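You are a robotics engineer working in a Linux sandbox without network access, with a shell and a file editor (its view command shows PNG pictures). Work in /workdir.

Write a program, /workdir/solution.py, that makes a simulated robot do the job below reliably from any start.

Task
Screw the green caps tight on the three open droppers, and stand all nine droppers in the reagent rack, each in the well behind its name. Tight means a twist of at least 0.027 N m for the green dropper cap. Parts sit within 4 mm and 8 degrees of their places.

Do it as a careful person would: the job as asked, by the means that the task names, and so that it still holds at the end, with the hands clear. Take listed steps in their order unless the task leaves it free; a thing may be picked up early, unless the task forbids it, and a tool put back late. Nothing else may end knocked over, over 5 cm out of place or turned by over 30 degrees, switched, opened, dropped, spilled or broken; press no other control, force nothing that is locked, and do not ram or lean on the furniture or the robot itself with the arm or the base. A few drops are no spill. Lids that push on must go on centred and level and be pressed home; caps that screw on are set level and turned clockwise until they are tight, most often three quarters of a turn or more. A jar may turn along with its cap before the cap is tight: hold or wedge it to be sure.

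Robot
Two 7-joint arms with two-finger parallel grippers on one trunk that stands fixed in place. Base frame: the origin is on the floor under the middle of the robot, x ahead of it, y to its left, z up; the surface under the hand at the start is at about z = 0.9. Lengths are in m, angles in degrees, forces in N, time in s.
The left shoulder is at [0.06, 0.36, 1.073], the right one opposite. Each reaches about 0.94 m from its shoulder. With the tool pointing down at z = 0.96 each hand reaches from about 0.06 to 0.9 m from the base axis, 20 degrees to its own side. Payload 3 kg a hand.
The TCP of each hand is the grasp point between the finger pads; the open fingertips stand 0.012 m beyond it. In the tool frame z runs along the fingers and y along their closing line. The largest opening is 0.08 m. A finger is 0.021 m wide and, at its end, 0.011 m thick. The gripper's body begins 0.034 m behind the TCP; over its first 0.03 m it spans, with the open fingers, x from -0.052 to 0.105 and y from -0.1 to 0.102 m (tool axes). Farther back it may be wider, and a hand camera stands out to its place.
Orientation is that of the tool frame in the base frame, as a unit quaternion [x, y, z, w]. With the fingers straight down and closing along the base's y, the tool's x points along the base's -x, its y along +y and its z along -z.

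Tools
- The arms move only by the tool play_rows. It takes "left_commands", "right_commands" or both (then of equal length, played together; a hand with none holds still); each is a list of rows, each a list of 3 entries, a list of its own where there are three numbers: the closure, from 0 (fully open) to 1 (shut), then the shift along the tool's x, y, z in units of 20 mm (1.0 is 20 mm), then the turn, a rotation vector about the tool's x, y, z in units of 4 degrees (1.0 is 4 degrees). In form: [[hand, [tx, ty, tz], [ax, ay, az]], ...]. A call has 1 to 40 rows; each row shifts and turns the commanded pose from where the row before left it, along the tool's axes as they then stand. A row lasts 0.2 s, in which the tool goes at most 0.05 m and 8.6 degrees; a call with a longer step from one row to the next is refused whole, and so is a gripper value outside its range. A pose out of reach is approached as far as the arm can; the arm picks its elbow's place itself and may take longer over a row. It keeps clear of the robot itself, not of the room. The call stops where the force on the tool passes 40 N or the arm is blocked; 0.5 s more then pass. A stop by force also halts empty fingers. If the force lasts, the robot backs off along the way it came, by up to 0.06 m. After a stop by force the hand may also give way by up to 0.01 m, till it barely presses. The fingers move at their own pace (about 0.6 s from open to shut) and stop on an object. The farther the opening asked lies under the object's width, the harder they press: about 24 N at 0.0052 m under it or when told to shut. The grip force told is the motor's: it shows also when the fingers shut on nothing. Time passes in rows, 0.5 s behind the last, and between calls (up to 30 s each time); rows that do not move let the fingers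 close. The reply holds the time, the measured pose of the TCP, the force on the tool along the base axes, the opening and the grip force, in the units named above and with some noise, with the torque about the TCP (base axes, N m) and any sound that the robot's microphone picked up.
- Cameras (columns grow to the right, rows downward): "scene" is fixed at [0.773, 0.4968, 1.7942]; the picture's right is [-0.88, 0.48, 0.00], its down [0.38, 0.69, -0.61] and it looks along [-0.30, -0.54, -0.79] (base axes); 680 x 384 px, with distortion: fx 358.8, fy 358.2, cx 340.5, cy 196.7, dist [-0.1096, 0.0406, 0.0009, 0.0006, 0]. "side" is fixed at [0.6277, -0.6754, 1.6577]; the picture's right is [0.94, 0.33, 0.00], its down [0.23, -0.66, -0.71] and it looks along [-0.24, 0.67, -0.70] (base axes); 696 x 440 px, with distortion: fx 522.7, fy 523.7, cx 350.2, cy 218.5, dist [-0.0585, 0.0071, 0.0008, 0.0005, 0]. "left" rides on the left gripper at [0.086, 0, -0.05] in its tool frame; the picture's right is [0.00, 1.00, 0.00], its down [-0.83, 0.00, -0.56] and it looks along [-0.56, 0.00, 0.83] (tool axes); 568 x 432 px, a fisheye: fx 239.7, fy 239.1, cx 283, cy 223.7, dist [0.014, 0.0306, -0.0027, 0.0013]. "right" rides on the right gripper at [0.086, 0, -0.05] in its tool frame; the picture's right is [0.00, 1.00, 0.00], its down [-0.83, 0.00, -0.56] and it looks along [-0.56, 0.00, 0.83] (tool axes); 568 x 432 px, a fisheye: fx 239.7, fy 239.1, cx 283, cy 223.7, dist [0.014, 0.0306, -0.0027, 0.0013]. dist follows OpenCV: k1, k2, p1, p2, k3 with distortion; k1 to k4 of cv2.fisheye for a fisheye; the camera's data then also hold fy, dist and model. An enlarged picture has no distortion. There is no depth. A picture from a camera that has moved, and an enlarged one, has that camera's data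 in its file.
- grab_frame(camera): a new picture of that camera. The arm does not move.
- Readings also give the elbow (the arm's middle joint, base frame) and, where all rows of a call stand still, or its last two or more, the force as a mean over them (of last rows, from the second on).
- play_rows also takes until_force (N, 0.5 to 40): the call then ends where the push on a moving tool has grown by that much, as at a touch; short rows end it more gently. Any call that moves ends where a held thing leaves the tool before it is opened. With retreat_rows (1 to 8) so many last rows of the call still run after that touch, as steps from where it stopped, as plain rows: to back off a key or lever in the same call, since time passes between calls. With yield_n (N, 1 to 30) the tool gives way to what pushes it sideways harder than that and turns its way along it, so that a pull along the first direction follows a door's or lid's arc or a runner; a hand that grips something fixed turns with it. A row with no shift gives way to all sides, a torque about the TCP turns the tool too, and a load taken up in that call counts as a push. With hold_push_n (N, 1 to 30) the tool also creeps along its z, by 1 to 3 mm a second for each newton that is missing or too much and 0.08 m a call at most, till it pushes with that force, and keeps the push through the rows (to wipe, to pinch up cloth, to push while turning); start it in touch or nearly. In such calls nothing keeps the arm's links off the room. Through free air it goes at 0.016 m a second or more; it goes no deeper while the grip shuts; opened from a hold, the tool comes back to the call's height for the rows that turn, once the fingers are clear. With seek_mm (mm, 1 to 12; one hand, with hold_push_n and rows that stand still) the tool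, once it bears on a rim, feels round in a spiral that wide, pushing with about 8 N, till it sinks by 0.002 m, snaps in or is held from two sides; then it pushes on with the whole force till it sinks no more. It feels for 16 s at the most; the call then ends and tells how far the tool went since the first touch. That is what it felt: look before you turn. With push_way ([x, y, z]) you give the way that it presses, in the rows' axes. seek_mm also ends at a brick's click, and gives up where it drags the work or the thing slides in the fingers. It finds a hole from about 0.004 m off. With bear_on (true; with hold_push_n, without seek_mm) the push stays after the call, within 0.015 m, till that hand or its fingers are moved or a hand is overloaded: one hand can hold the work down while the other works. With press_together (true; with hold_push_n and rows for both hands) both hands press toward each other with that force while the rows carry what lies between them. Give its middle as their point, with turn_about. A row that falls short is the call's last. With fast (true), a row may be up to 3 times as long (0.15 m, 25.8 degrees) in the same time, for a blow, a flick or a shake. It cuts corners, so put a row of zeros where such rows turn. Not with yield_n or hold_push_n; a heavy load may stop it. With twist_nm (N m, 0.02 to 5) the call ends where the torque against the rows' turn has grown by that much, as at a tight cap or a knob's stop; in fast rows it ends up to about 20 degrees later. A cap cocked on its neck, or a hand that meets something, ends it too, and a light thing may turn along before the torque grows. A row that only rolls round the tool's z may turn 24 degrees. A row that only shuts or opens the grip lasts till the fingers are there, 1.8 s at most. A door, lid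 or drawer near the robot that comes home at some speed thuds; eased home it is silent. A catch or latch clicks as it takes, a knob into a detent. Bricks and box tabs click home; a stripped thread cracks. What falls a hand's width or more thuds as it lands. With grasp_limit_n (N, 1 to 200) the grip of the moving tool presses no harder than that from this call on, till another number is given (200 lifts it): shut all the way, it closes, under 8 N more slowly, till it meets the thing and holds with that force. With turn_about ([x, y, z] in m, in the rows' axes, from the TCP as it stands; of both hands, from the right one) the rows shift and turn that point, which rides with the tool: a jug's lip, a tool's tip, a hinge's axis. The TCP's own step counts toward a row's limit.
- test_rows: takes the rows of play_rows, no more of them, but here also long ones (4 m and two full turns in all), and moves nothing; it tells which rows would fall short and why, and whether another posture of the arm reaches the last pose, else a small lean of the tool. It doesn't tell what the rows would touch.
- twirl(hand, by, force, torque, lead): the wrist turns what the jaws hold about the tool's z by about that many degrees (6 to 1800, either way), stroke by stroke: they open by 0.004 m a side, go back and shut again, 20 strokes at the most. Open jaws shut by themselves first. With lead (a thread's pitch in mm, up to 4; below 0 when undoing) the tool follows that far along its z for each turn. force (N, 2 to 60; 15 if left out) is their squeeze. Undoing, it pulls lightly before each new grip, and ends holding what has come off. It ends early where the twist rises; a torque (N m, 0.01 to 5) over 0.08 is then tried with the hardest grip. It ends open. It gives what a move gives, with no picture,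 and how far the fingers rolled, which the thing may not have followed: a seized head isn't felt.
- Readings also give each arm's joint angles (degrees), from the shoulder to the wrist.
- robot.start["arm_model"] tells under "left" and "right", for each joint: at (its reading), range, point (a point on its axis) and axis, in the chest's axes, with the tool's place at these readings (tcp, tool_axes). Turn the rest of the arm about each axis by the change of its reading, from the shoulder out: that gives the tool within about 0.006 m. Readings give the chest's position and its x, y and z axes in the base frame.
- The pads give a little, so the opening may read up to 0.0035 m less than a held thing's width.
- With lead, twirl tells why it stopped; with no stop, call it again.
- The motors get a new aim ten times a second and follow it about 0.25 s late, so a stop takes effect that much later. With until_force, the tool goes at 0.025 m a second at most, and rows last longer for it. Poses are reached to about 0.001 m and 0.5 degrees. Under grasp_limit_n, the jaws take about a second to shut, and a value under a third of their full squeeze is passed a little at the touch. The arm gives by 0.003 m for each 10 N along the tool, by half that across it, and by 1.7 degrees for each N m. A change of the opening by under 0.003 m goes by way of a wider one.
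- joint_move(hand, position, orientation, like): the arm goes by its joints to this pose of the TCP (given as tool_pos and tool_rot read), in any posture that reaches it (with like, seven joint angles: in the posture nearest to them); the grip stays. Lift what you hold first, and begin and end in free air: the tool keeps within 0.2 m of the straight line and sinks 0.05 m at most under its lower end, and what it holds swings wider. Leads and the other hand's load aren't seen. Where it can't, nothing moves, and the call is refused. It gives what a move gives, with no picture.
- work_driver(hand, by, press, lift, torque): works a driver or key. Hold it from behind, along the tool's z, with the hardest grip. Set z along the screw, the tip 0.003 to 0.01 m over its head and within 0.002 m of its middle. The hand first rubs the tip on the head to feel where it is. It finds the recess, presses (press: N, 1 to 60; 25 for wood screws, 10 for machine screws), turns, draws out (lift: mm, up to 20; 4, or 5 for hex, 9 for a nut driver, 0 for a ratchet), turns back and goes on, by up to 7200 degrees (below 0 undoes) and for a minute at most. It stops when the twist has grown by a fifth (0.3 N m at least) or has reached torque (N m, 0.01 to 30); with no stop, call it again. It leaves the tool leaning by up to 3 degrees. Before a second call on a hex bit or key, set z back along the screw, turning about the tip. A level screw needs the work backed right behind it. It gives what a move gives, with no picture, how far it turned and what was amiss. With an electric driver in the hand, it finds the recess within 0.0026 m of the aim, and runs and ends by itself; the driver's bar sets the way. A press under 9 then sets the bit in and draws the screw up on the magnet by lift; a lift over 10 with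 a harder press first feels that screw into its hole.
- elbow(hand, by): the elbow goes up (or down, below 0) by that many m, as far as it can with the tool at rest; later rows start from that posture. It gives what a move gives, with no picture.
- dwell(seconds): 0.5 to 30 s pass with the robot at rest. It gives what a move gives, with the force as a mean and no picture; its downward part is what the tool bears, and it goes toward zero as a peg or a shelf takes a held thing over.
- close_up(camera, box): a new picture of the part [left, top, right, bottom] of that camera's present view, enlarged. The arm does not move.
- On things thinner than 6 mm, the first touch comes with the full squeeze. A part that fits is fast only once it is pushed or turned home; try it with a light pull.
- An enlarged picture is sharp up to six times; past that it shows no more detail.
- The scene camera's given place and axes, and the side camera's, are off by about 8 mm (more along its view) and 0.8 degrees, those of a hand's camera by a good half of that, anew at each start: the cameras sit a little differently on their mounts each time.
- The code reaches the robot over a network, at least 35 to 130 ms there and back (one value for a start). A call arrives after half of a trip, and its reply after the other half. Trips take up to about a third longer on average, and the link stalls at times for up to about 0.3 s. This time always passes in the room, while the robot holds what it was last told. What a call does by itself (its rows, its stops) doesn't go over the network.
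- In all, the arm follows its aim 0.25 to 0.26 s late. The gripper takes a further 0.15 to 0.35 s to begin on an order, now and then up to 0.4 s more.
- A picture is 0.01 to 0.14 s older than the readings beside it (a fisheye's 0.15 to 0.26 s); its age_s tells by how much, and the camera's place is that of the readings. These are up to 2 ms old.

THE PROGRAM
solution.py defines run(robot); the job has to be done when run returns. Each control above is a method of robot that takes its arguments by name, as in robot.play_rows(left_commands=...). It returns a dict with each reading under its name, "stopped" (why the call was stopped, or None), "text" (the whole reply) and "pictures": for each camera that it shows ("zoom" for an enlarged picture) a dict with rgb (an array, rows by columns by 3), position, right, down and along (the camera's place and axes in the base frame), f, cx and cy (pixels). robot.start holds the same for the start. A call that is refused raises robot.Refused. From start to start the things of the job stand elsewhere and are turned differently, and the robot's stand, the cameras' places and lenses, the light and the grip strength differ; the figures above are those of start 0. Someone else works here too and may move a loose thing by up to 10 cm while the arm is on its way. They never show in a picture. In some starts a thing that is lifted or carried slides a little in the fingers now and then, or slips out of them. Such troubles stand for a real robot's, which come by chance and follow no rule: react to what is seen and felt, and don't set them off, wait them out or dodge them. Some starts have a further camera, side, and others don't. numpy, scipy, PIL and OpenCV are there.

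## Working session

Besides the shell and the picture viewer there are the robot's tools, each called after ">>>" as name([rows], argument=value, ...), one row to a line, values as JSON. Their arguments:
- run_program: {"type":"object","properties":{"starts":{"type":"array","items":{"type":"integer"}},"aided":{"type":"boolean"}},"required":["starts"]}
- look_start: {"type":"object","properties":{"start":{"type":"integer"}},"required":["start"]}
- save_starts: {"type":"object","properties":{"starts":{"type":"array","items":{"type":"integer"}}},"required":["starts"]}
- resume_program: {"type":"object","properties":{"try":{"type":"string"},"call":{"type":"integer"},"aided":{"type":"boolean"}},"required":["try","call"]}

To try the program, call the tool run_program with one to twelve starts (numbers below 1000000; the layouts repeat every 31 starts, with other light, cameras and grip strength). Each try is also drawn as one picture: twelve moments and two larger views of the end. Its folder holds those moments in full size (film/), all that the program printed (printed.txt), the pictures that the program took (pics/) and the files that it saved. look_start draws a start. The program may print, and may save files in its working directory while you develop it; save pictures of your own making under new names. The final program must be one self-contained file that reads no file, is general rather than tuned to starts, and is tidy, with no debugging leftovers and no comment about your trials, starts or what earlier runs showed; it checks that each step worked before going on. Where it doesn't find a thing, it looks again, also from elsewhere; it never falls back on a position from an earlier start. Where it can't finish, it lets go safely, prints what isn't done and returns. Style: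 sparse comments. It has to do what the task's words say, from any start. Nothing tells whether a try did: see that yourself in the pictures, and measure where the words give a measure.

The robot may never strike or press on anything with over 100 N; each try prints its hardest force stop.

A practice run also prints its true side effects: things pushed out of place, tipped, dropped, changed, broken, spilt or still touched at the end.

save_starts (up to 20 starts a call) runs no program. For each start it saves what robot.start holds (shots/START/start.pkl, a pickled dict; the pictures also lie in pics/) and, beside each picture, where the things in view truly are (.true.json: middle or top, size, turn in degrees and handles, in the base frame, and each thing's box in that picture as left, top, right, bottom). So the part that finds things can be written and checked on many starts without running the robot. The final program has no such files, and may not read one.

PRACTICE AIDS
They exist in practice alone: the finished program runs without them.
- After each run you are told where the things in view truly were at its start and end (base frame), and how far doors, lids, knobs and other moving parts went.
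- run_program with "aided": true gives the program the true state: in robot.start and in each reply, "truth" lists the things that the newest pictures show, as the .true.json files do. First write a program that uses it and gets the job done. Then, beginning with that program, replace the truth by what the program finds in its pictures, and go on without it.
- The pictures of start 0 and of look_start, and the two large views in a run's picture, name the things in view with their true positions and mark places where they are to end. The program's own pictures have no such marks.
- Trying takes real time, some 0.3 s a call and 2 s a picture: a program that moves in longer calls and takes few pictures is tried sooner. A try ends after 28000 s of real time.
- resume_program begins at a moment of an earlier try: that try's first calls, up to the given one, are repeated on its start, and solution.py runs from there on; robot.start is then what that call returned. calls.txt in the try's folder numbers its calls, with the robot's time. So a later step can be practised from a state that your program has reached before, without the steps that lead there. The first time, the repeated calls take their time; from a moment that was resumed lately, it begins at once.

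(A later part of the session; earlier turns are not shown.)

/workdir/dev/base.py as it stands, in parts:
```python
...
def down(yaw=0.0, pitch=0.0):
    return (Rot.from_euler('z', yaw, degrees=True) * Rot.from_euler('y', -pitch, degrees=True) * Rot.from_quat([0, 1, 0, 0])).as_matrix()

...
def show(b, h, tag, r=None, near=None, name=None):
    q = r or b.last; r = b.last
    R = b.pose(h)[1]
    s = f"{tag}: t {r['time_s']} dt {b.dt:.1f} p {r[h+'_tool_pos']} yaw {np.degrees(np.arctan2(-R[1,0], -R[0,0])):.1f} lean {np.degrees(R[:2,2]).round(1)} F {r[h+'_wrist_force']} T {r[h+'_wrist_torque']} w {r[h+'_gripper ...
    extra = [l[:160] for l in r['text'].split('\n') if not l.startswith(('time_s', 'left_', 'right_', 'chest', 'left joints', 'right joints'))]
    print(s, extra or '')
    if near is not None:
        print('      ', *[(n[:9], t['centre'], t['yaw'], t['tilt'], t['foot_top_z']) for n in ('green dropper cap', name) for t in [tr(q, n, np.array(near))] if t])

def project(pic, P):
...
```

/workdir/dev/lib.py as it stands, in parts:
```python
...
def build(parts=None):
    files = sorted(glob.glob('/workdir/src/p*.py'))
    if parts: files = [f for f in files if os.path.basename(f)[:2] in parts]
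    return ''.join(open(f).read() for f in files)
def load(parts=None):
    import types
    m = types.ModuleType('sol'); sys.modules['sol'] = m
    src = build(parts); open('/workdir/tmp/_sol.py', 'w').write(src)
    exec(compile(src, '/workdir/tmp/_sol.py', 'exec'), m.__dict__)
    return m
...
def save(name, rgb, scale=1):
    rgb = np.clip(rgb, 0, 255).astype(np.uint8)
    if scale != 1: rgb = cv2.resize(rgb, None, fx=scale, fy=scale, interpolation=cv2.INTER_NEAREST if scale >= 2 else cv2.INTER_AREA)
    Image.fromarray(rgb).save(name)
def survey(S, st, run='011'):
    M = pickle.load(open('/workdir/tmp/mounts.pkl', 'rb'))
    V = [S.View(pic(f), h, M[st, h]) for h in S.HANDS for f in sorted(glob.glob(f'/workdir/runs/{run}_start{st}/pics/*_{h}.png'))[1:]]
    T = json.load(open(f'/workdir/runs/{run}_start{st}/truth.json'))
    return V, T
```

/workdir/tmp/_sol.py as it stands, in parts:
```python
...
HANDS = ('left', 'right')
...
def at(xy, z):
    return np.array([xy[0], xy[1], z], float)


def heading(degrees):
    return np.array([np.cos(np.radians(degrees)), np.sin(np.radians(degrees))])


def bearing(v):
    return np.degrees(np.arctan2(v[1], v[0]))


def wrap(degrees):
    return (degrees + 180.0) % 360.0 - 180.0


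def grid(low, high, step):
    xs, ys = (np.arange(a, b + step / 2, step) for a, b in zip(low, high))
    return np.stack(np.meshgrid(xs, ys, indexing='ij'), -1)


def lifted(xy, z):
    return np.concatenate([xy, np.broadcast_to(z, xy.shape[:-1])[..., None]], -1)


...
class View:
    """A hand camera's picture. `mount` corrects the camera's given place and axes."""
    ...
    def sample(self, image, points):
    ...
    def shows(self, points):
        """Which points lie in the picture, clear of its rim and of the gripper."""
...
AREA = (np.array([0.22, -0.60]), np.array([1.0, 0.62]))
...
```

View /workdir/tmp/a.png

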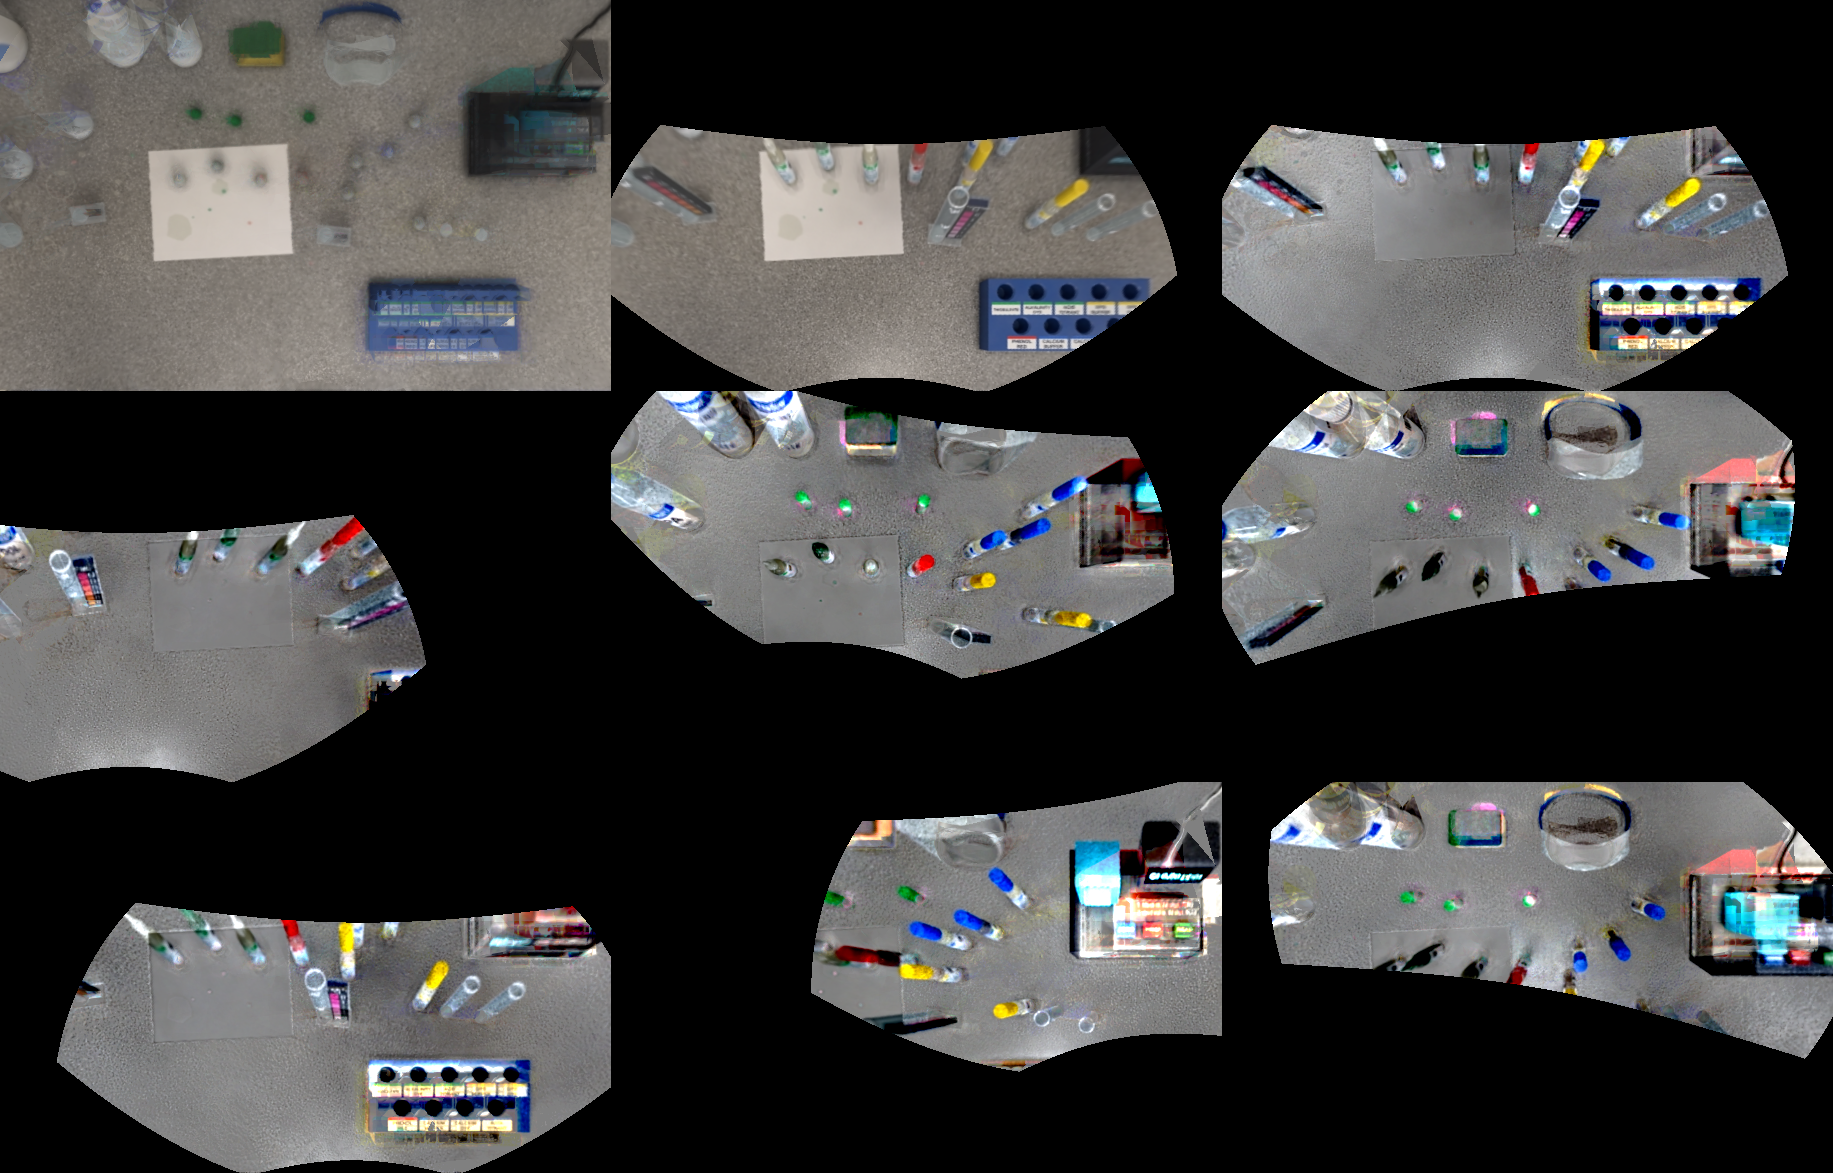

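```bash
cd /workdir; cat > dev/t6.py <<'EOF'
from lib import *
S = load()
import warnings; warnings.simplefilter('ignore')
from scipy import ndimage
st=int(sys.argv[1])
V,T=survey(S,st)
t0=time.time()
CELL=0.002
G=S.lifted(S.grid(*S.AREA,CELL),0.9)
def blur(a,s): return cv2.GaussianBlur(a.astype(np.float32),(0,0),s)
def wblur(a,w,s):
    k=4
    sm=lambda x: cv2.resize(blur(cv2.resize(x.astype(np.float32),None,fx=1/k,fy=1/k,interpolation=cv2.INTER_AREA),s/k),a.shape[1::-1])
    return sm(np.nan_to_num(a)*w[...,None])/(sm(w)[...,None]+1e-4)
O=[]
for v in V:
    seen=v.shows(G)&(np.linalg.norm(G[...,:2]-v.eye[:2],axis=-1)<0.55)
    c=blur(np.log(v.sample(blur(v.rgb,0.5),G)+8),0.8); c[~seen]=np.nan; O.append(c)
O=np.array(O)
for o in O: o-=np.nanmedian(o.reshape(-1,3),0)
for it in range(2):
    med=np.nanmedian(O,0)
    for o in O:
        d=o-med
        o-=np.nanmedian(d.reshape(-1,3),0)
        d=o-med
        o-=wblur(d,np.abs(d).max(-1)<0.15,20)
med=np.nanmedian(O,0)
med0=med-np.nanmedian(med.reshape(-1,3),0)
D=O-med
dist=np.abs(D.mean(-1))+2*np.abs(D-D.mean(-1,keepdims=True)).max(-1)
known=~np.isnan(dist)
F=np.array([blur(np.nan_to_num(np.minimum(d,0.4)),0.7) for d in dist])
agree=((F<0.07)&known).sum(0)/np.maximum(known.sum(0),1)
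chroma=np.abs(med0-med0.mean(-1,keepdims=True)).max(-1)
ground=(chroma<0.12)&(med0.mean(-1)>-0.45)&(agree>0.35)&(known.sum(0)>=3)
ground=ndimage.binary_opening(ground,iterations=2)
free=(F<0.08)&known&ground
fg=np.clip((F-0.05)/0.1,0,1); fg[:,~ground]=1
print(time.time()-t0)
def level(maps,z):
    out=0
    for v,m in zip(V,maps):
        k=(v.eye[2]-0.9)/(v.eye[2]-z); e=(v.eye[:2]-S.AREA[0])/CELL
        A=np.array([[k,0,e[1]*(1-k)],[0,k,e[0]*(1-k)]])
        out=out+cv2.warpAffine(m,A,m.shape[::-1],flags=cv2.INTER_LINEAR|cv2.WARP_INVERSE_MAP)
    return out
zs=np.arange(0.905,1.15,0.005)
fr=[f.astype(np.float32) for f in free]; kn=[k.astype(np.float32) for k in known]
fgm=[(f*k).astype(np.float32) for f,k in zip(fg,known)]
NF=np.array([level(fr,z) for z in zs]); NK=np.array([level(kn,z) for z in zs])
solid=NF<np.maximum(1.5,0.25*NK)
H=0.9+0.005*np.cumprod(solid,0).sum(0)
print(time.time()-t0)
occ=lambda z: level(fgm,z)/np.maximum(level(kn,z),1)
body=np.mean([occ(z) for z in (0.915,0.925,0.935,0.945,0.955)],0)
tip=occ(0.974)
f=lambda a:(np.repeat(a[...,None],3,-1)*255.)[::-1,::-1]
Hc=cv2.applyColorMap((np.clip((H-0.9)/0.2,0,1)*255).astype(np.uint8),cv2.COLORMAP_TURBO)[::-1,::-1,::-1]
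save('/workdir/tmp/a.png',np.vstack([np.hstack([np.nan_to_num(np.exp(med0)*110)[::-1,::-1],f(agree),f(ground)]),np.hstack([Hc,f(body),f(tip)]),np.hstack([f(fg[4]*known[4]),f(fg[7]*known[7]),f(fg[10]*known[10])])]))
for t in T:
    if 'cap' not in t['name'] or 'green' in t['name']:
        i,j=np.round((np.array(t['centre'][:2])-S.AREA[0])/CELL).astype(int); print(t['name'],t.get('foot_top_z'),H[i-4:i+5,j-4:j+5].max().round(3),body[i,j].round(2),tip[i,j].round(2))
EOF
cd dev; python3 t6.py 3
```

```text
11.057531118392944
16.345184087753296
thiosulfate dropper [0.901, 0.982] 0.98 0.93 0.83
alkalinity dye dropper [0.901, 0.982] 0.985 1.0 1.0
acid titrant dropper [0.901, 0.982] 0.98 0.92 0.66
dpd buffer dropper [0.9, 0.981] 1.005 0.98 1.0
dpd dye dropper [0.9, 0.981] 1.0 0.97 1.0
phenol red dropper [0.9, 0.981] 1.03 1.0 1.0
calcium buffer dropper [0.9, 0.981] 1.0 0.96 1.0
calcium dye dropper [0.9, 0.981] 1.0 1.0 1.0
edta titrant dropper [0.9, 0.981] 1.01 0.99 1.0
green dropper cap [0.9, 0.927] 0.945 0.74 0.0
green dropper cap [0.9, 0.927] 0.94 0.76 0.01
green dropper cap [0.9, 0.927] 0.94 0.74 0.0
photometer vial [0.9, 0.972] 0.985 0.79 0.76
photometer vial [0.9, 0.972] 0.995 0.95 0.71
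chlorine comparator [0.9, 0.994] 1.01 1.0 0.97
pH comparator [0.9, 0.994] 1.025 1.0 1.0
zero button None 1.145 1.0 1.0
photometer lid None 1.055 1.0 1.0
power button None 1.145 1.0 1.0
```

View /workdir/tmp/a.png

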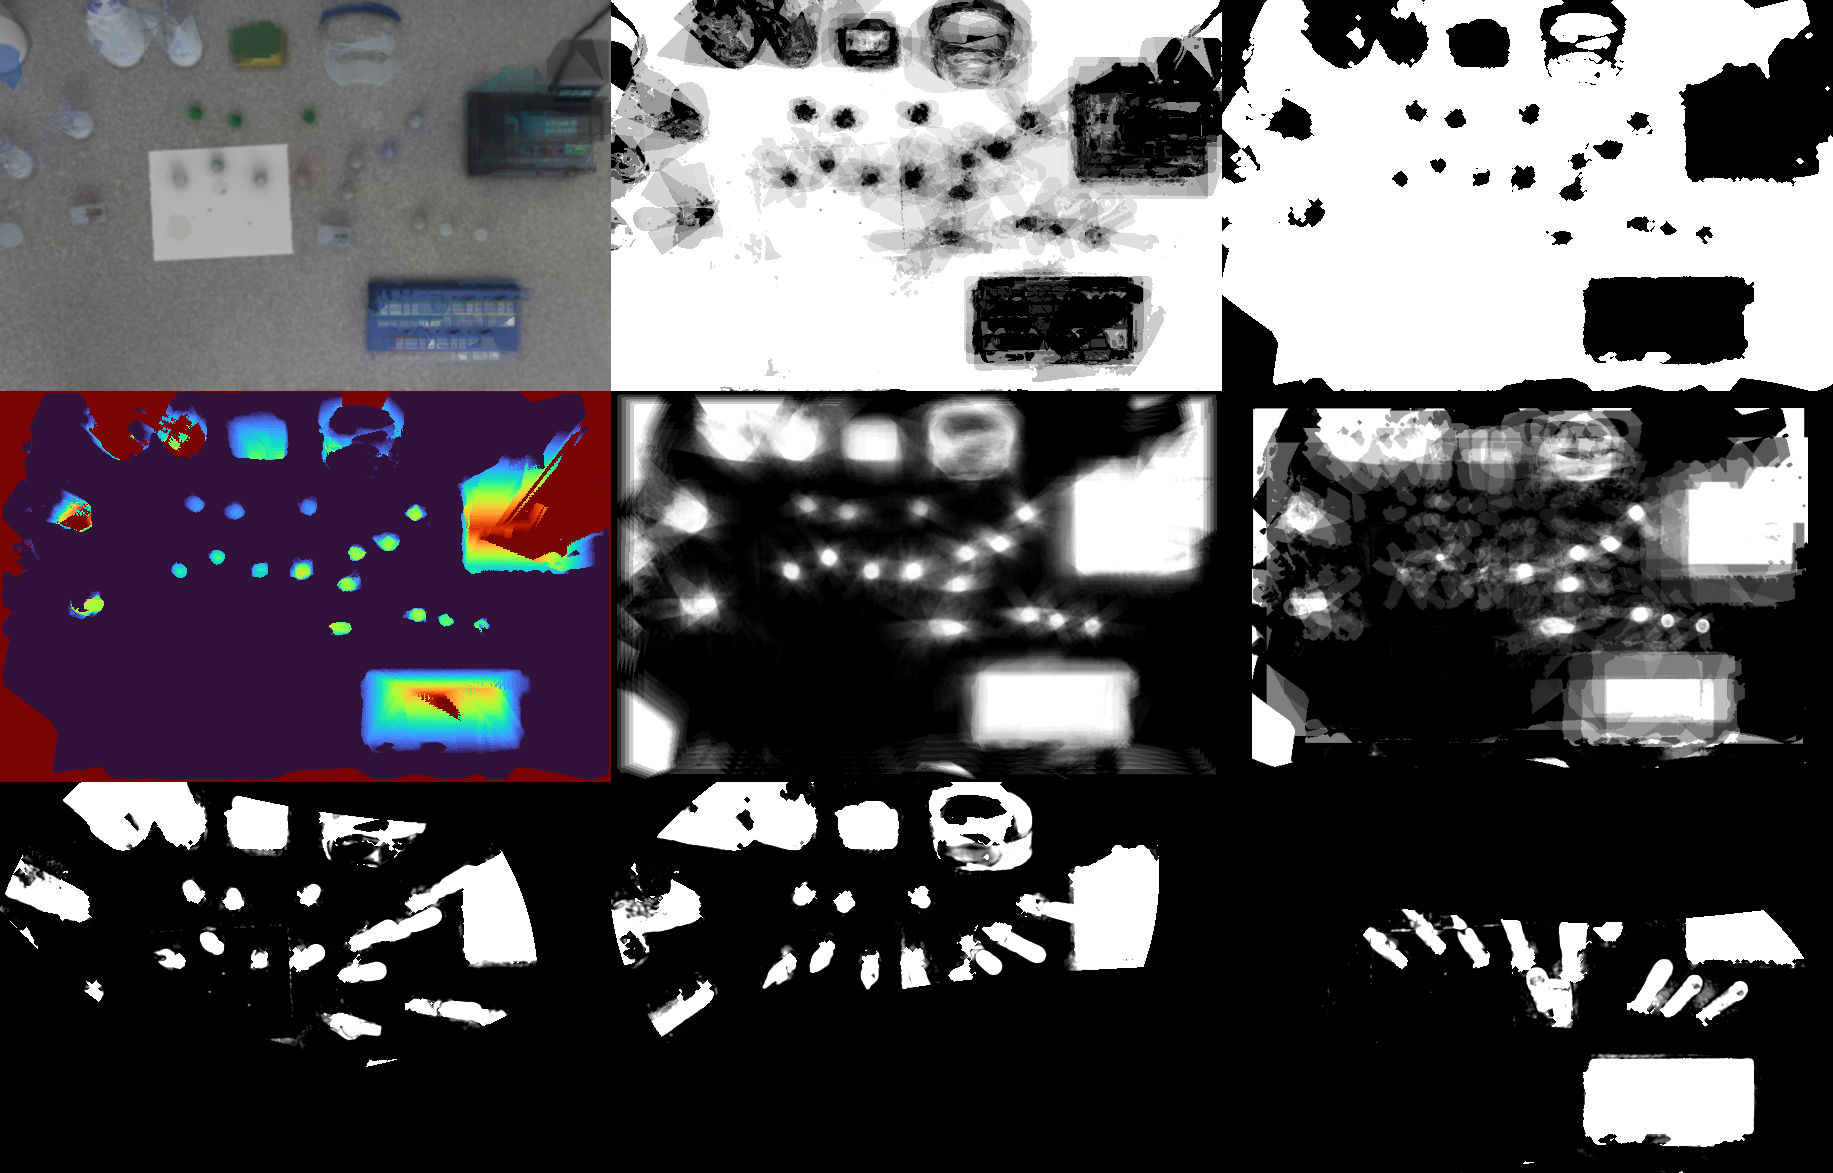

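```bash
cd /workdir; python3 - <<'EOF'
import pickle, json
d=pickle.load(open('shots/0/start.pkl','rb'))
print(d.keys()); print(json.dumps(d['arm_model'],default=str)[:3500]); print(d['text'][:3000])
from PIL import ImageFont, features
import PIL; print(PIL.__version__, features.check('freetype2'), ImageFont.load_default(30).getname())
EOF
grep -h "left err\|right err" runs/011_start3/printed.txt | cut -c1-260
```

```text
dict_keys(['stopped', 'text', 'time_s', 'left_tool_pos', 'left_tool_rot', 'left_wrist_force', 'left_wrist_torque', 'left_gripper_width', 'left_gripper_force', 'left_joint angles', 'left_elbow', 'right_tool_pos', 'right_tool_rot', 'right_wrist_force', 'right_wrist_torque', 'right_gripper_width', 'right_gripper_force', 'right_joint angles', 'right_elbow', 'chest position', 'chest axes', 'pictures', 'arm_model'])
{"left": {"at": [7.16, -0.36, 5.25, 98.98, 0.03, 81.37, 12.39], "range": [[-164.0, 164.0], [-99.0, 99.0], [-164.0, 164.0], [6.0, 174.0], [-164.0, 164.0], [-33.0, 179.0], [-209.0, 119.0]], "point": [[0.06, 0.36, 0.0], [0.06, 0.36, 0.0], [0.058, 0.3602, 0.316], [0.1386, 0.3425, 0.3165], [0.5215, 0.2582, 0.3405], [0.5215, 0.2582, 0.3405], [0.6074, 0.2393, 0.2335]], "axis": [[0.0, 0.0, -1.0], [0.1247, 0.9922, 0.0], [0.0062, -0.0008, -1.0], [0.215, 0.9766, 0.0006], [-0.9656, 0.2125, 0.15], [0.2149, 0.9766, 0.0001], [0.0, -0.0001, 1.0]], "slides": [false, false, false, false, false, false, false], "tcp": [0.6074, 0.2393, 0.1335], "tool_axes": [[-1.0, 0.0003, 0.0], [0.0003, 1.0, 0.0001], [0.0, 0.0001, -1.0]]}, "right": {"at": [5.61, -20.23, 9.05, 119.11, 3.16, 80.9, 13.61], "range": [[-164.0, 164.0], [-99.0, 99.0], [-164.0, 164.0], [6.0, 174.0], [-164.0, 164.0], [-33.0, 179.0], [-209.0, 119.0]], "point": [[0.06, -0.36, 0.0], [0.06, -0.36, 0.0], [-0.0488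, -0.3707, 0.2965], [0.026, -0.3503, 0.3247], [0.4062, -0.2536, 0.3453], [0.4062, -0.2536, 0.3453], [0.4917, -0.2329, 0.2383]], "axis": [[0.0, 0.0, 1.0], [-0.0978, 0.9952, 0.0], [-0.3442, -0.0338, 0.9383], [-0.2434, 0.9684, -0.0544], [0.9597, 0.2324, -0.1581], [-0.2353, 0.9719, 0.0], [0.0, 0.0, -1.0]], "slides": [false, false, false, false, false, false, false], "tcp": [0.4917, -0.2329, 0.1383], "tool_axes": [[-1.0, 0.0001, 0.0], [0.0001, 1.0, 0.0], [0.0, 0.0, -1.0]]}}
time_s: 0.0
left_tool_pos: [0.6075, 0.2391, 1.2065]
left_tool_rot: [0.0, 1.0, 0.0, 0.0]
left_wrist_force: [0.0, -0.4, -0.2]
left_wrist_torque: [0.0, -0.02, 0.03]
left_gripper_width: 0.0802
left_gripper_force: 0.0
left_joint angles: [7.2, -0.4, 5.3, 99.0, 0.0, 81.4, 12.4]
left_elbow: [0.1416, 0.3429, 1.3879]
right_tool_pos: [0.4916, -0.2331, 1.2113]
right_tool_rot: [0.0, 1.0, 0.0, 0.0]
right_wrist_force: [-0.7, -0.5, 0.8]
right_wrist_torque: [-0.01, -0.03, 0.0]
right_gripper_width: 0.0799
right_gripper_force: 0.1
right_joint angles: [5.6, -20.2, 9.0, 119.1, 3.2, 80.9, 13.6]
right_elbow: [0.0283, -0.3512, 1.3983]
chest position: [0.0001, 0.0001, 1.0732]
chest axes: [[1.0, -0.0002, 0.0], [0.0002, 1.0, 0.0], [0.0, 0.0, 1.0]]
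12.3.0 True ('Aileron', 'Regular')
left err [-2.3 -0.5 -0.3] [21.3, -16.9, 13.6, 121.8, 4.1, 74.7, 33.2]: t 2.2 dt 1.8 p [0.4377, 0.0795, 1.1697] yaw -0.0 lean [0. 0.] F [-0.7, -0.5, 0.3] T [0.01, 0.0, -0.02] w 0.0802 
right err [ 1.3  1.9 -1.4] [1.8, -32.4, -1.2, 135.7, -0.7, 76.7, 0.9]: t 2.2 dt 1.8 p [0.4413, -0.3581, 1.1686] yaw -0.0 lean [0. 0.] F [0.3, -0.2, 0.1] T [0.01, -0.01, 0.0] w 0.0798 
left err [ 1.4 -0.5  0.2] [9.5, -32.7, -7.6, 135.4, -4.2, 77.0, 4.0]: t 4.6 dt 1.8 p [0.4414, 0.3595, 1.1702] yaw -0.0 lean [0. 0.] F [0.8, 0.0, 0.0] T [-0.01, -0.02, 0.01] w 0.0802 
right err [-1.9 -1.4 -0.5] [11.6, -17.9, 21.8, 121.8, 6.8, 75.0, 30.7]: t 4.6 dt 1.8 p [0.4381, -0.0814, 1.1695] yaw -0.0 lean [0. 0.] F [0.7, -0.1, -0.5] T [0.01, -0.01, -0.03] w 0.0798 
left err [ 0.8 -0.1 -1.2] [-1.5, -3.1, 5.8, 109.3, -15.1, 70.2, 79.2]: t 7.2 dt 1.9 p [0.6208, 0.3599, 1.1688] yaw 70.2 lean [ 5.1 14. ] F [-0.5, -0.4, -0.2] T [-0.03, 0.01, -0.02] w 0.0802 
right err [ 0.3  0.  -2.1] [8.7, 14.9, 26.2, 86.6, -21.3, 84.2, 107.4]: t 7.2 dt 1.9 p [0.6203, -0.08, 1.1679] yaw -70.1 lean [  5.3 -14. ] F [-0.1, 0.3, -0.3] T [0.0, -0.02, 0.03] w 0.0798 
left err [-1.5 -1.4  1.5] [11.6, 12.3, 17.1, 88.4, -3.5, 80.0, 99.0]: t 9.5 dt 1.6 p [0.6185, 0.0786, 1.1715] yaw 70.0 lean [-0.1 -0.1] F [-0.3, -0.2, -0.1] T [-0.02, 0.02, 0.0] w 0.0802 
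right err [ 1.3 -0.6 -0.1] [-11.1, -0.3, 11.0, 104.3, 0.2, 76.0, 69.8]: t 9.5 dt 1.6 p [0.6213, -0.3606, 1.1699] yaw -70.0 lean [0.1 0.1] F [-0.4, 0.5, -0.2] T [-0.05, 0.01, 0.0] w 0.0798 
left err [-0.7 -0.7  0.2] [7.5, 25.2, 23.2, 71.2, -9.9, 85.6, 19.7]: t 12.3 dt 1.9 p [0.6793, 0.0793, 1.1702] yaw -9.9 lean [0.  0.3] F [-0.2, 0.3, 0.4] T [0.01, 0.0, 0.0] w 0.0802 
right err [-0.4 -0.1  0.5] [-11.8, 10.8, 13.1, 90.3, -2.4, 79.2, -8.3]: t 12.3 dt 1.9 p [0.6796, -0.3601, 1.1705] yaw 9.9 lean [0. 0.] F [0.0, 0.0, 0.3] T [0.01, 0.01, 0.01] w 0.0798 
left err [-0.5 -0.7 -0.9] [-19.5, 11.2, 21.9, 90.5, -4.4, 79.0, -87.2]: t 15.1 dt 2.0 p [0.6795, 0.3593, 1.1691] yaw -90.0 lean [0.  0.2] F [-1.1, 0.2, 0.3] T [-0.01, 0.0, -0.02] w 0.0802 
right err [ 1.6 -2.4  2.2] [3.9, 26.0, 27.9, 70.7, -11.9, 86.0, -59.8]: t 15.1 dt 2.0 p [0.6816, -0.0824, 1.1722] yaw 90.0 lean [ 0. -0.] F [0.3, -0.1, 1.2] T [-0.05, -0.02, 0.02] w 0.0798 
left err [ 0.8  0.3 -0.9] [-19.8, 22.8, 30.2, 79.0, -14.9, 71.6, -159.0]: t 17.8 dt 1.9 p [0.7608, 0.3203, 1.1691] yaw -170.0 lean [10.1  1.7] F [-0.7, 0.4, 0.4] T [0.01, 0.0, 0.01] w 0.0802 
right err [-0.7 -1.2  0.3] [0.6, 32.5, 37.7, 67.6, -30.3, 75.3, -133.1]: t 17.8 dt 1.9 p [0.7393, -0.0612, 1.1703] yaw 170.0 lean [14.8 -2.5] F [0.0, -0.4, -0.6] T [-0.02, 0.02, -0.02] w 0.0798 
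left err [-0.9  0.6  1.6] [4.5, 31.3, 31.7, 67.3, -26.6, 74.8, -134.7]: t 20.2 dt 1.7 p [0.7391, 0.0606, 1.1716] yaw -170.2 lean [14.6  2.6] F [0.5, 0.7, 0.3] T [0.01, 0.02, 0.01] w 0.0802 
right err [-0.7 -3.  -1.5] [-24.3, 23.6, 35.8, 79.3, -17.4, 72.1, -157.7]: t 20.2 dt 1.7 p [0.7593, -0.323, 1.1685] yaw 169.8 lean [ 9.8 -1.6] F [-1.1, -0.1, 0.2] T [0.0, 0.06, 0.01] w 0.0798 
left err [ 1.8 -1.8 -0.4] [-7.1, -15.6, 28.2, 119.0, 7.7, 75.1, -111.8]: t 22.5 dt 1.7 p [0.5018, 0.1582, 1.1696] yaw -130.1 lean [-0.1 -0. ] F [0.2, 0.4, 0.5] T [-0.01, 0.03, 0.0] w 0.0802 
right err [-1.1 -1.1  2.6] [-28.3, -24.9, 34.5, 124.3, 14.2, 77.1, -129.5]: t 22.5 dt 1.7 p [0.4989, -0.2611, 1.1726] yaw 129.9 lean [-0.1  0. ] F [0.4, 0.1, -1.1] T [-0.01, -0.01, 0.05] w 0.0798 
```

```bash
cd /workdir; cat dev/e3.py; cat dev/e4.py; cut -c1-420 runs/010_start0/printed.txt | tail -40
```

```text
def caps(b, r=None): print('   caps', [(t['centre'], t['tilt']) for t in (r or b.last)['truth'] if t['name'].startswith('green')])
def run(robot):
    b = Bot(robot); h = 'left'
    c = np.array([0.784, 0.197]); d = np.array([0.778, 0.026]); name = 'acid titrant dropper'
    w = np.array([0.42, 0.12])
    b.grip[h] = 0.55
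    b.go(h, [*d, 1.01], down(0)); caps(b); b.go(h, [*d, 0.970], still=1); b.trim(h, [*d, 0.97], 0.0007)
    b.hold(h, 1.0); show(b, h, 'grip', near=d, name=name); caps(b)
    b.go(h, [0.77, 0.03, 1.0]); b.go(h, [0.70, 0.08, 1.07]); caps(b)
    b.go(h, [*w, 1.07]); b.go(h, [*w, 0.975]); b.go(h, [*w, 0.965], until_force=3); show(b, h, 'set', near=w, name=name)
    b.hold(h, 0.7)
    b.go(h, b.cmd[h][0], down(90), ang=8.5); b.hold(h, 1.0); show(b, h, 'set', near=w, name=name)
    w1 = b.pose(h)[0][:2]
    b.hold(h, 0.55); caps(b)
    b.go(h, [*w, 1.06]); b.go(h, [*c, 1.03], down(0)); caps(b, b.call('grab_frame', camera='left'))
    c = np.array(tr(b.call('grab_frame', camera='left'), 'green dropper cap', c)['centre'][:2])
    b.go(h, [*c, 0.95], still=1); b.trim(h, [*c, 0], 0.001); b.go(h, b.cmd[h][0] - [0, 0, 0.029], still=1)
    b.hold(h, 1.0); b.hold(h, 0.6); b.go(h, b.cmd[h][0], down(90), still=1); b.hold(h, 1.0); show(b, h, 'cap', near=c, name=name)
    zc = b.pose(h)[0][2] - 0.9
    b.go(h, [*c, 1.03]); b.go(h, [*w1, 1.03]); b.trim(h, [*w1, 0], 0.001); b.go(h, [*b.cmd[h][0][:2], 0.9 + 0.072 + zc], still=1)
    b.trim(h, [*w1, 0])
    b.call('close_up', camera='left', box=[240, 200, 330, 310])
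    b.go(h, b.cmd[h][0] - [0, 0, 0.02], step=0.002, until_force=3); show(b, h, 'touch', near=w, name=name)
    b.call('close_up', camera='left', box=[240, 200, 330, 310])
    b.go('right', [0.42, -0.22, 1.10], down(90, 30))
    b.call('grab_frame', camera='right')
    b.call('close_up', camera='right', box=[180, 200, 380, 400])
def run(robot):
    b = Bot(robot); h = 'left'; name = 'acid titrant dropper'; w = np.array([0.42, 0.12])
    Z = [1.0, [0, 0, 0], [0, 0, 0]]
    b.hold(h, 0.6); show(b, h, 'open', near=w, name=name)
    b.call('play_rows', left_commands=[[0.6, [0, 0, 0], [0, 0, -5.0]]] * 12 + [[0.6, [0, 0, 0], [0, 0, 0]]]); show(b, h, 'back', near=w, name=name)
    b.hold(h, 1.0); show(b, h, 'grip', near=w, name=name)
    b.call('play_rows', left_commands=[Z] * 20, hold_push_n=12); show(b, h, 'push', near=w, name=name)
    r = b.call('play_rows', left_commands=[[1.0, [0, 0, 0], [0, 0, 1.25]]] * 30, hold_push_n=12, twist_nm=0.04, bear_on=True)
    show(b, h, 'twist', near=w, name=name)
    b.call('dwell', seconds=4); show(b, h, 'dwell', near=w, name=name)
    for i in range(8):
        r = b.call('play_rows', left_commands=[[1.0, [0, 0, 0], [0, 0, 1.25]]] * 2 + [Z] * 16, hold_push_n=12)
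        show(b, h, 'turn%d' % i, near=w, name=name)
open: t 86.4 dt 1.9 p [0.4202, 0.119, 0.9782] yaw 149.8 lean [ 0.3 -0.2] F [0.5, 0.5, -0.2] T [-0.03, -0.01, 0.05] w 0.0322 
       ('green dro', [0.421, 0.119, 0.972], -50.0, 0, [0.959, 0.986]) ('acid titr', [0.42, 0.119, 0.94], -53.0, 0, [0.9, 0.981])
back: t 89.5 dt 3.2 p [0.4195, 0.1202, 0.9722] yaw 30.1 lean [-0.1 -0.1] F [-0.3, 1.0, 1.3] T [0.0, -0.01, 0.0] w 0.0322 
       ('green dro', [0.421, 0.119, 0.972], -50.0, 0, [0.959, 0.986]) ('acid titr', [0.42, 0.119, 0.94], -53.0, 0, [0.9, 0.981])
grip: t 90.7 dt 1.4 p [0.4195, 0.1202, 0.9722] yaw 30.0 lean [-0.1 -0.1] F [0.3, 1.3, 0.3] T [-0.04, 0.04, 0.0] w 0.02 
       ('green dro', [0.42, 0.12, 0.972], -50.0, 1, [0.959, 0.986]) ('acid titr', [0.42, 0.12, 0.941], -53.0, 1, [0.9, 0.981])
push: t 95.3 dt 6.5 p [0.4203, 0.1188, 0.972] yaw 30.0 lean [ 0.2 -0.3] F [-0.4, 0.3, 13.1] T [0.09, 0.05, 0.0] w 0.02 
       ('green dro', [0.421, 0.119, 0.972], -50.0, 0, [0.958, 0.985]) ('acid titr', [0.421, 0.119, 0.94], -53.0, 0, [0.9, 0.981])
twist: t 98.2 dt 5.6 p [0.4207, 0.118, 0.9716] yaw -21.3 lean [-0.1  0.2] F [0.5, 0.5, 0.4] T [0.0, -0.01, -0.01] w 0.02 ['stopped in row 11 (left hand): the torque grew by the amount asked; the commanded pose is now the measured one']
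       ('green dro', [0.421, 0.118, 0.972], -101.0, 0, [0.958, 0.985]) ('acid titr', [0.421, 0.118, 0.941], -52.0, 0, [0.9, 0.981])
dwell: t 102.8 dt 5.3 p [0.4208, 0.1182, 0.9716] yaw -21.3 lean [-0.1  0.2] F [0.7, -0.5, -1.0] T [0.01, 0.02, -0.02] w 0.02 
       ('green dro', [0.421, 0.118, 0.972], -101.0, 0, [0.958, 0.985]) ('acid titr', [0.421, 0.118, 0.941], -52.0, 0, [0.9, 0.981])
turn0: t 107.0 dt 6.7 p [0.4219, 0.1181, 0.9714] yaw -31.3 lean [ 0.4 -0.1] F [-0.5, 0.6, 11.3] T [0.01, 0.06, 0.0] w 0.02 
       ('green dro', [0.422, 0.118, 0.971], -111.0, 0, [0.958, 0.985]) ('acid titr', [0.422, 0.118, 0.94], -56.0, 0, [0.9, 0.981])
turn1: t 111.2 dt 5.9 p [0.4221, 0.1177, 0.9714] yaw -41.3 lean [ 0.3 -0.1] F [-0.4, 0.2, 13.4] T [0.02, 0.05, 0.02] w 0.02 
       ('green dro', [0.422, 0.117, 0.971], -121.0, 0, [0.958, 0.985]) ('acid titr', [0.422, 0.117, 0.94], -62.0, 0, [0.9, 0.981])
turn2: t 115.4 dt 7.0 p [0.422, 0.1178, 0.9713] yaw -51.2 lean [ 0.3 -0.3] F [-1.6, 0.9, 13.4] T [0.03, 0.05, -0.03] w 0.02 
       ('green dro', [0.422, 0.117, 0.971], -131.0, 0, [0.958, 0.985]) ('acid titr', [0.422, 0.118, 0.94], -72.0, 0, [0.9, 0.981])
turn3: t 119.6 dt 6.3 p [0.4219, 0.1175, 0.9711] yaw -61.4 lean [0.4 0.2] F [0.4, -0.9, 11.8] T [-0.02, -0.04, 0.0] w 0.02 
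       ('green dro', [0.422, 0.117, 0.971], -141.0, 1, [0.958, 0.985]) ('acid titr', [0.422, 0.117, 0.94], -82.0, 0, [0.9, 0.981])
turn4: t 123.8 dt 7.3 p [0.4222, 0.1179, 0.9711] yaw -71.2 lean [ 0.5 -0.1] F [0.8, 0.2, 13.8] T [0.02, 0.0, 0.03] w 0.02 
       ('green dro', [0.422, 0.118, 0.971], -151.0, 0, [0.958, 0.985]) ('acid titr', [0.422, 0.118, 0.94], -92.0, 0, [0.9, 0.981])
turn5: t 128.0 dt 6.7 p [0.4222, 0.1176, 0.971] yaw -81.4 lean [ 0.2 -0.1] F [0.5, -0.3, 12.1] T [-0.02, 0.02, 0.02] w 0.02 
       ('green dro', [0.422, 0.117, 0.971], -161.0, 0, [0.958, 0.985]) ('acid titr', [0.422, 0.117, 0.94], -102.0, 0, [0.9, 0.981])
turn6: t 132.1 dt 7.1 p [0.4219, 0.1179, 0.9711] yaw -91.0 lean [ 0.5 -0.5] F [0.6, -0.3, 10.1] T [-0.05, 0.01, 0.01] w 0.02 
       ('green dro', [0.422, 0.118, 0.971], -170.0, 0, [0.958, 0.985]) ('acid titr', [0.422, 0.118, 0.94], -112.0, 0, [0.9, 0.981])
turn7: t 136.3 dt 6.4 p [0.4223, 0.1174, 0.9711] yaw -101.2 lean [0.2 0.1] F [-1.3, 0.8, 13.4] T [0.01, 0.04, 0.02] w 0.02 
       ('green dro', [0.422, 0.117, 0.971], 179.0, 0, [0.958, 0.985]) ('acid titr', [0.422, 0.117, 0.94], -122.0, 0, [0.9, 0.981])
```

```bash
cd /workdir; cat > src/p5_arm.py <<'EOF'


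class Trouble(Exception):
    """A step did not work out; the robot makes safe and looks again."""


def attitude(yaw, pitch):
    """Tool axes: the camera lies opposite `yaw`, and the fingers lean toward it by `pitch`."""
    return (Rotation.from_euler('ZY', [yaw, -pitch], degrees=True) * Rotation.from_quat([0, 1, 0, 0])).as_matrix()


def ease(count):
    steps = np.minimum(np.minimum(np.arange(1, count + 1), np.arange(count, 0, -1)) - 0.5, 2)
    return np.cumsum(steps) / steps.sum()


class Arm:
    REACH, WRIST, FLANGE, OPENING = 0.706, 0.088, 0.207, 0.08

    def __init__(self, link, hand):
        self.link, self.hand = link, hand
        self.side = 1 if hand == 'left' else -1
        self.shoulder = np.add(link.reading['chest position'], link.robot.start['arm_model'][hand]['point'][0])
        self.mount, self.bias = np.zeros(6), np.zeros(3)
        self.closure = 0.0

    def read(self, name):
        return self.link.reading[f'{self.hand}_{name}']

    @property
    def position(self):
        return self.read('tool_pos') + self.bias

    @property
    def axes(self):
        return Rotation.from_quat(self.read('tool_rot')).as_matrix()

    @property
    def yaw(self):
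        return bearing(self.axes[:, 1]) - 90

    @property
    def pitch(self):
        return np.degrees(np.arctan2(self.axes[:2, 2] @ heading(self.yaw), -self.axes[2, 2]))

    @property
    def width(self):
        return self.read('gripper_width')

    def roll(self, position, yaw):
        """The wrist's turn, counted through the range that it has."""
        middle = -45 * self.side
        return middle + wrap(yaw - bearing(position[:2] - self.shoulder[:2]) - middle)

    def yaw_for(self, position, roll):
        return bearing(position[:2] - self.shoulder[:2]) + roll

    def slack(self, position, yaw, pitch=0.0):
        """By how many metres the pose is within reach."""
        axes = attitude(yaw, pitch)
        back = (self.shoulder - position) @ axes + [0, 0, self.FLANGE]
        span = np.hypot(back[2], np.hypot(*back[:2]) - self.WRIST)
        turns = (bearing(back), self.roll(position, yaw))
        return min(self.REACH - span, *((150 - abs(wrap(turn + 45 * self.side))) * 0.001 for turn in turns))

    def path(self, position, yaw, pitch, shares):
        start, here = self.position, (self.roll(self.position, self.yaw), self.pitch)
        there = (self.roll(position, yaw), pitch)
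        for share in shares:
            point = start + share * (position - start)
            roll, lean = np.add(here, share * np.subtract(there, here))
            yield point, attitude(self.yaw_for(point, roll), lean)

    def rows_needed(self, position, yaw, pitch, step, turn):
        swing = abs(self.roll(position, yaw) - self.roll(self.position, self.yaw))
        swing += abs(wrap(self.yaw_for(position, 0) - self.yaw_for(self.position, 0)))
        return max(np.linalg.norm(position - self.position) / step, np.hypot(swing, pitch - self.pitch) / turn)

    def rows(self, poses):
        rows, point, axes = [], self.position, self.axes
        for next_point, next_axes in poses:
            turn = Rotation.from_matrix(axes.T @ next_axes).as_rotvec(degrees=True)
            rows.append(self.row((next_point - point) @ axes, turn))
            point, axes = next_point, next_axes
        return rows

    def row(self, shift=(0, 0, 0), turn=(0, 0, 0)):
        return [self.closure, [float(v) / 0.02 for v in shift], [float(v) / 4 for v in turn]]

    def play(self, rows, **options):
        return self.link.call('play_rows', **{self.hand + '_commands': rows}, **options)

    def shift(self, offset, step=0.02, **options):
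        """A straight move that keeps the tool's axes; tells why it was stopped, if it was."""
        count = int(np.ceil(np.linalg.norm(offset) / step - 1e-9)) or 1
        return self.play([self.row(np.asarray(offset) @ self.axes / count)] * count + [self.row()], **options)['stopped']

    def open_to(self, width):
        self.closure = float(np.clip(1 - width / self.OPENING, 0, 1))
        self.play([self.row()])

    def view(self):
        return View(self.link.call('grab_frame', camera=self.hand)['pictures'][self.hand], self.hand, self.mount)

    def eye(self):
        """Where the camera points now, without taking a picture."""
        picture = dict(self.link.robot.start['pictures'][self.hand])
        start = self.link.robot.start
        turn = self.axes @ Rotation.from_quat(start[self.hand + '_tool_rot']).as_matrix().T
        picture['position'] = self.position + turn @ np.subtract(picture['position'], start[self.hand + '_tool_pos'] + self.bias)
        picture.update({name: turn @ picture[name] for name in ('right', 'down', 'along')})
        return View(picture, self.hand, self.mount)

    def zoom(self, point, radius):
        """An enlarged picture of a ball round the point."""
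        eye = self.eye()
        half = max(eye.focal[0] * radius / np.linalg.norm(point - eye.eye), 36)
        size = np.array(eye.rgb.shape[1::-1])
        middle = np.clip(eye.project(point), half, size - half)
        box = [int(v) for v in (*(middle - half), *(middle + half))]
        return View(self.link.call('close_up', camera=self.hand, box=box)['pictures']['zoom'], self.hand, self.mount)


class Link:
    """The robot's controls and its latest readings."""

    def __init__(self, robot):
        self.robot, self.reading = robot, robot.start
        self.arms = [Arm(self, hand) for hand in HANDS]

    def call(self, name, **arguments):
        try:
            reply = getattr(self.robot, name)(**arguments)
        except self.robot.Refused as refusal:
            raise Trouble(f'{name} was refused: {refusal}') from None
        if 'left_tool_pos' in reply:
            self.reading = reply
        return reply

    def move(self, goals, step=0.06, turn=15.0):
        """Free moves of one or both arms, {arm: (position, yaw, pitch)}."""
        count = int(np.ceil(max(arm.rows_needed(*goal, step, turn) for arm, goal in goals.items()))) + 2
        rows = {arm.hand + '_commands': arm.rows(arm.path(*goal, ease(count))) + [arm.row()] * 2
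                for arm, goal in goals.items()}
        for first in range(0, count, 38):
            last = first + (40 if first + 38 >= count else 38)
            reply = self.call('play_rows', fast=True, **{name: part[first:last] for name, part in rows.items()})
            if reply['stopped']:
                raise Trouble(f'a move was stopped: {reply["stopped"]}')
EOF
cat > dev/mk.py <<'EOF'
import sys
sys.path.insert(0,'/workdir/dev')
from lib import build
parts=sys.argv[1].split(',') if sys.argv[1]!='all' else None
src=build(parts)
for f in sys.argv[2:]: src+='\n\n'+open(f).read()
open('/workdir/solution.py','w').write(src)
compile(src,'solution.py','exec')
EOF
cat > dev/e6.py <<'EOF'
import json, pickle, time
POSES = [(0.44, 0.08, 0, 0, 0.44, 0.36, 0, 0), (0.46, 0.38, 10, 0, 0.44, 0.08, 0, 0),
         (0.64, 0.42, 30, 0, 0.62, 0.08, 70, 10), (0.62, 0.08, 70, 0, 0.62, 0.38, 60, 0),
         (0.68, 0.08, -10, 0, 0.68, 0.36, -10, 0), (0.68, 0.36, -90, 0, 0.68, 0.08, -90, 0),
         (0.76, 0.32, -170, -10, 0.74, 0.06, -170, -15), (0.74, 0.06, -170, -15, 0.76, 0.32, -170, -10),
         (0.54, 0.18, -140, 0, 0.54, 0.28, -140, 0)]
def run(robot):
    t0 = time.time()
    L = Link(robot); left, right = L.arms
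    truth = {}; views = []; log = []
    for lx, ly, lyaw, lp, rx, ry, ryaw, rp in POSES:
        goals = {left: (np.array([lx, ly, 1.17]), lyaw, lp), right: (np.array([rx, -ry, 1.17]), -ryaw, rp)}
        L.move(goals)
        for a in L.arms:
            r = L.call('grab_frame', camera=a.hand)
            views.append(View(r['pictures'][a.hand], a.hand))
            log.append((a.hand, a.read('tool_pos'), a.read('tool_rot'), a.read('joint angles'), goals[a][0].tolist(), goals[a][1:]))
            for t in r.get('truth', []): truth[(t['name'], tuple(t['centre']))] = t
    json.dump(list(truth.values()), open('truth.json', 'w')); json.dump(log, open('log.json', 'w'))
    T = list(truth.values())
    L.move({left: (np.array([0.42, 0.45, 1.2]), 0, 0), right: (np.array([0.42, -0.45, 1.2]), 0, 0)})
    shots = []
    rng = np.random.default_rng(int(robot.start['left_tool_pos'][0] * 1e4))
    for t in sorted([t for t in T if t['name'].endswith('dropper')], key=lambda t: -t['centre'][1]):
        c = np.array(t['centre']); a = left if c[1] > 0 else right
        yaw = t['yaw'] + 90 + rng.uniform(-35, 35)
        p = at(c[:2] - 0.015 * heading(yaw), 1.02)
        if a.slack(p, yaw) < 0 or c[1] > 0.3 or c[0] > 0.76 or c[1] < -0.25: continue
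        if a is right and left.position[1] < 0.4:
            L.move({left: (at(left.position, 1.17), left.yaw, 0)}); L.move({left: (np.array([0.42, 0.45, 1.2]), 0, 0)})
        L.move({a: (at(a.position, max(1.08, a.position[2])), a.yaw, 0)})
        L.move({a: (at(p, 1.08), yaw, 0)}); L.move({a: (p, yaw, 0)})
        v = a.zoom(at(c, 0.942), 0.05)
        shots.append((t, v.picture, a.hand))
    pickle.dump(shots, open('shots.pkl', 'wb'))
    print('real', time.time() - t0, L.reading['time_s'], len(shots))
EOF
python3 dev/mk.py p0,p1,p5 dev/e6.py; cat > dev/t7.py <<'EOF'
from lib import *
S=load(['p0','p1','p5'])
import base
print(np.abs(S.attitude(70,15)-base.down(70,15)).max())
class R: start=pickle.load(open('/workdir/shots/0/start.pkl','rb'))
L=S.Link(R); a=L.arms[0]
print(a.position,a.yaw,a.pitch,a.slack(np.array([0.784,0.197,0.92]),0),a.slack(np.array([0.85,0.05,0.92]),-190,-30), S.ease(3),S.ease(6))
print(a.eye().eye, R.start['pictures']['left']['position'])
print(a.rows(a.path(np.array([0.5,0.3,1.1]),-170,-10,S.ease(14)))[5])
EOF
cd dev; python3 t7.py
```

```text
0.0
[0.6075 0.2391 1.2065] 0.0 0.0 0.049744639401443025 0.0264340454723137 [0.2 0.8 1. ] [0.0625 0.25   0.5    0.75   0.9375 1.    ]
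[0.522  0.2385 1.2571] [0.522  0.2385 1.2571]
[0.0, [0.43060470080513646, -0.23665354614558773, 0.4695818949012104], [-0.23207180511169556, 0.2072668846651874, 3.540731525978229]]
```

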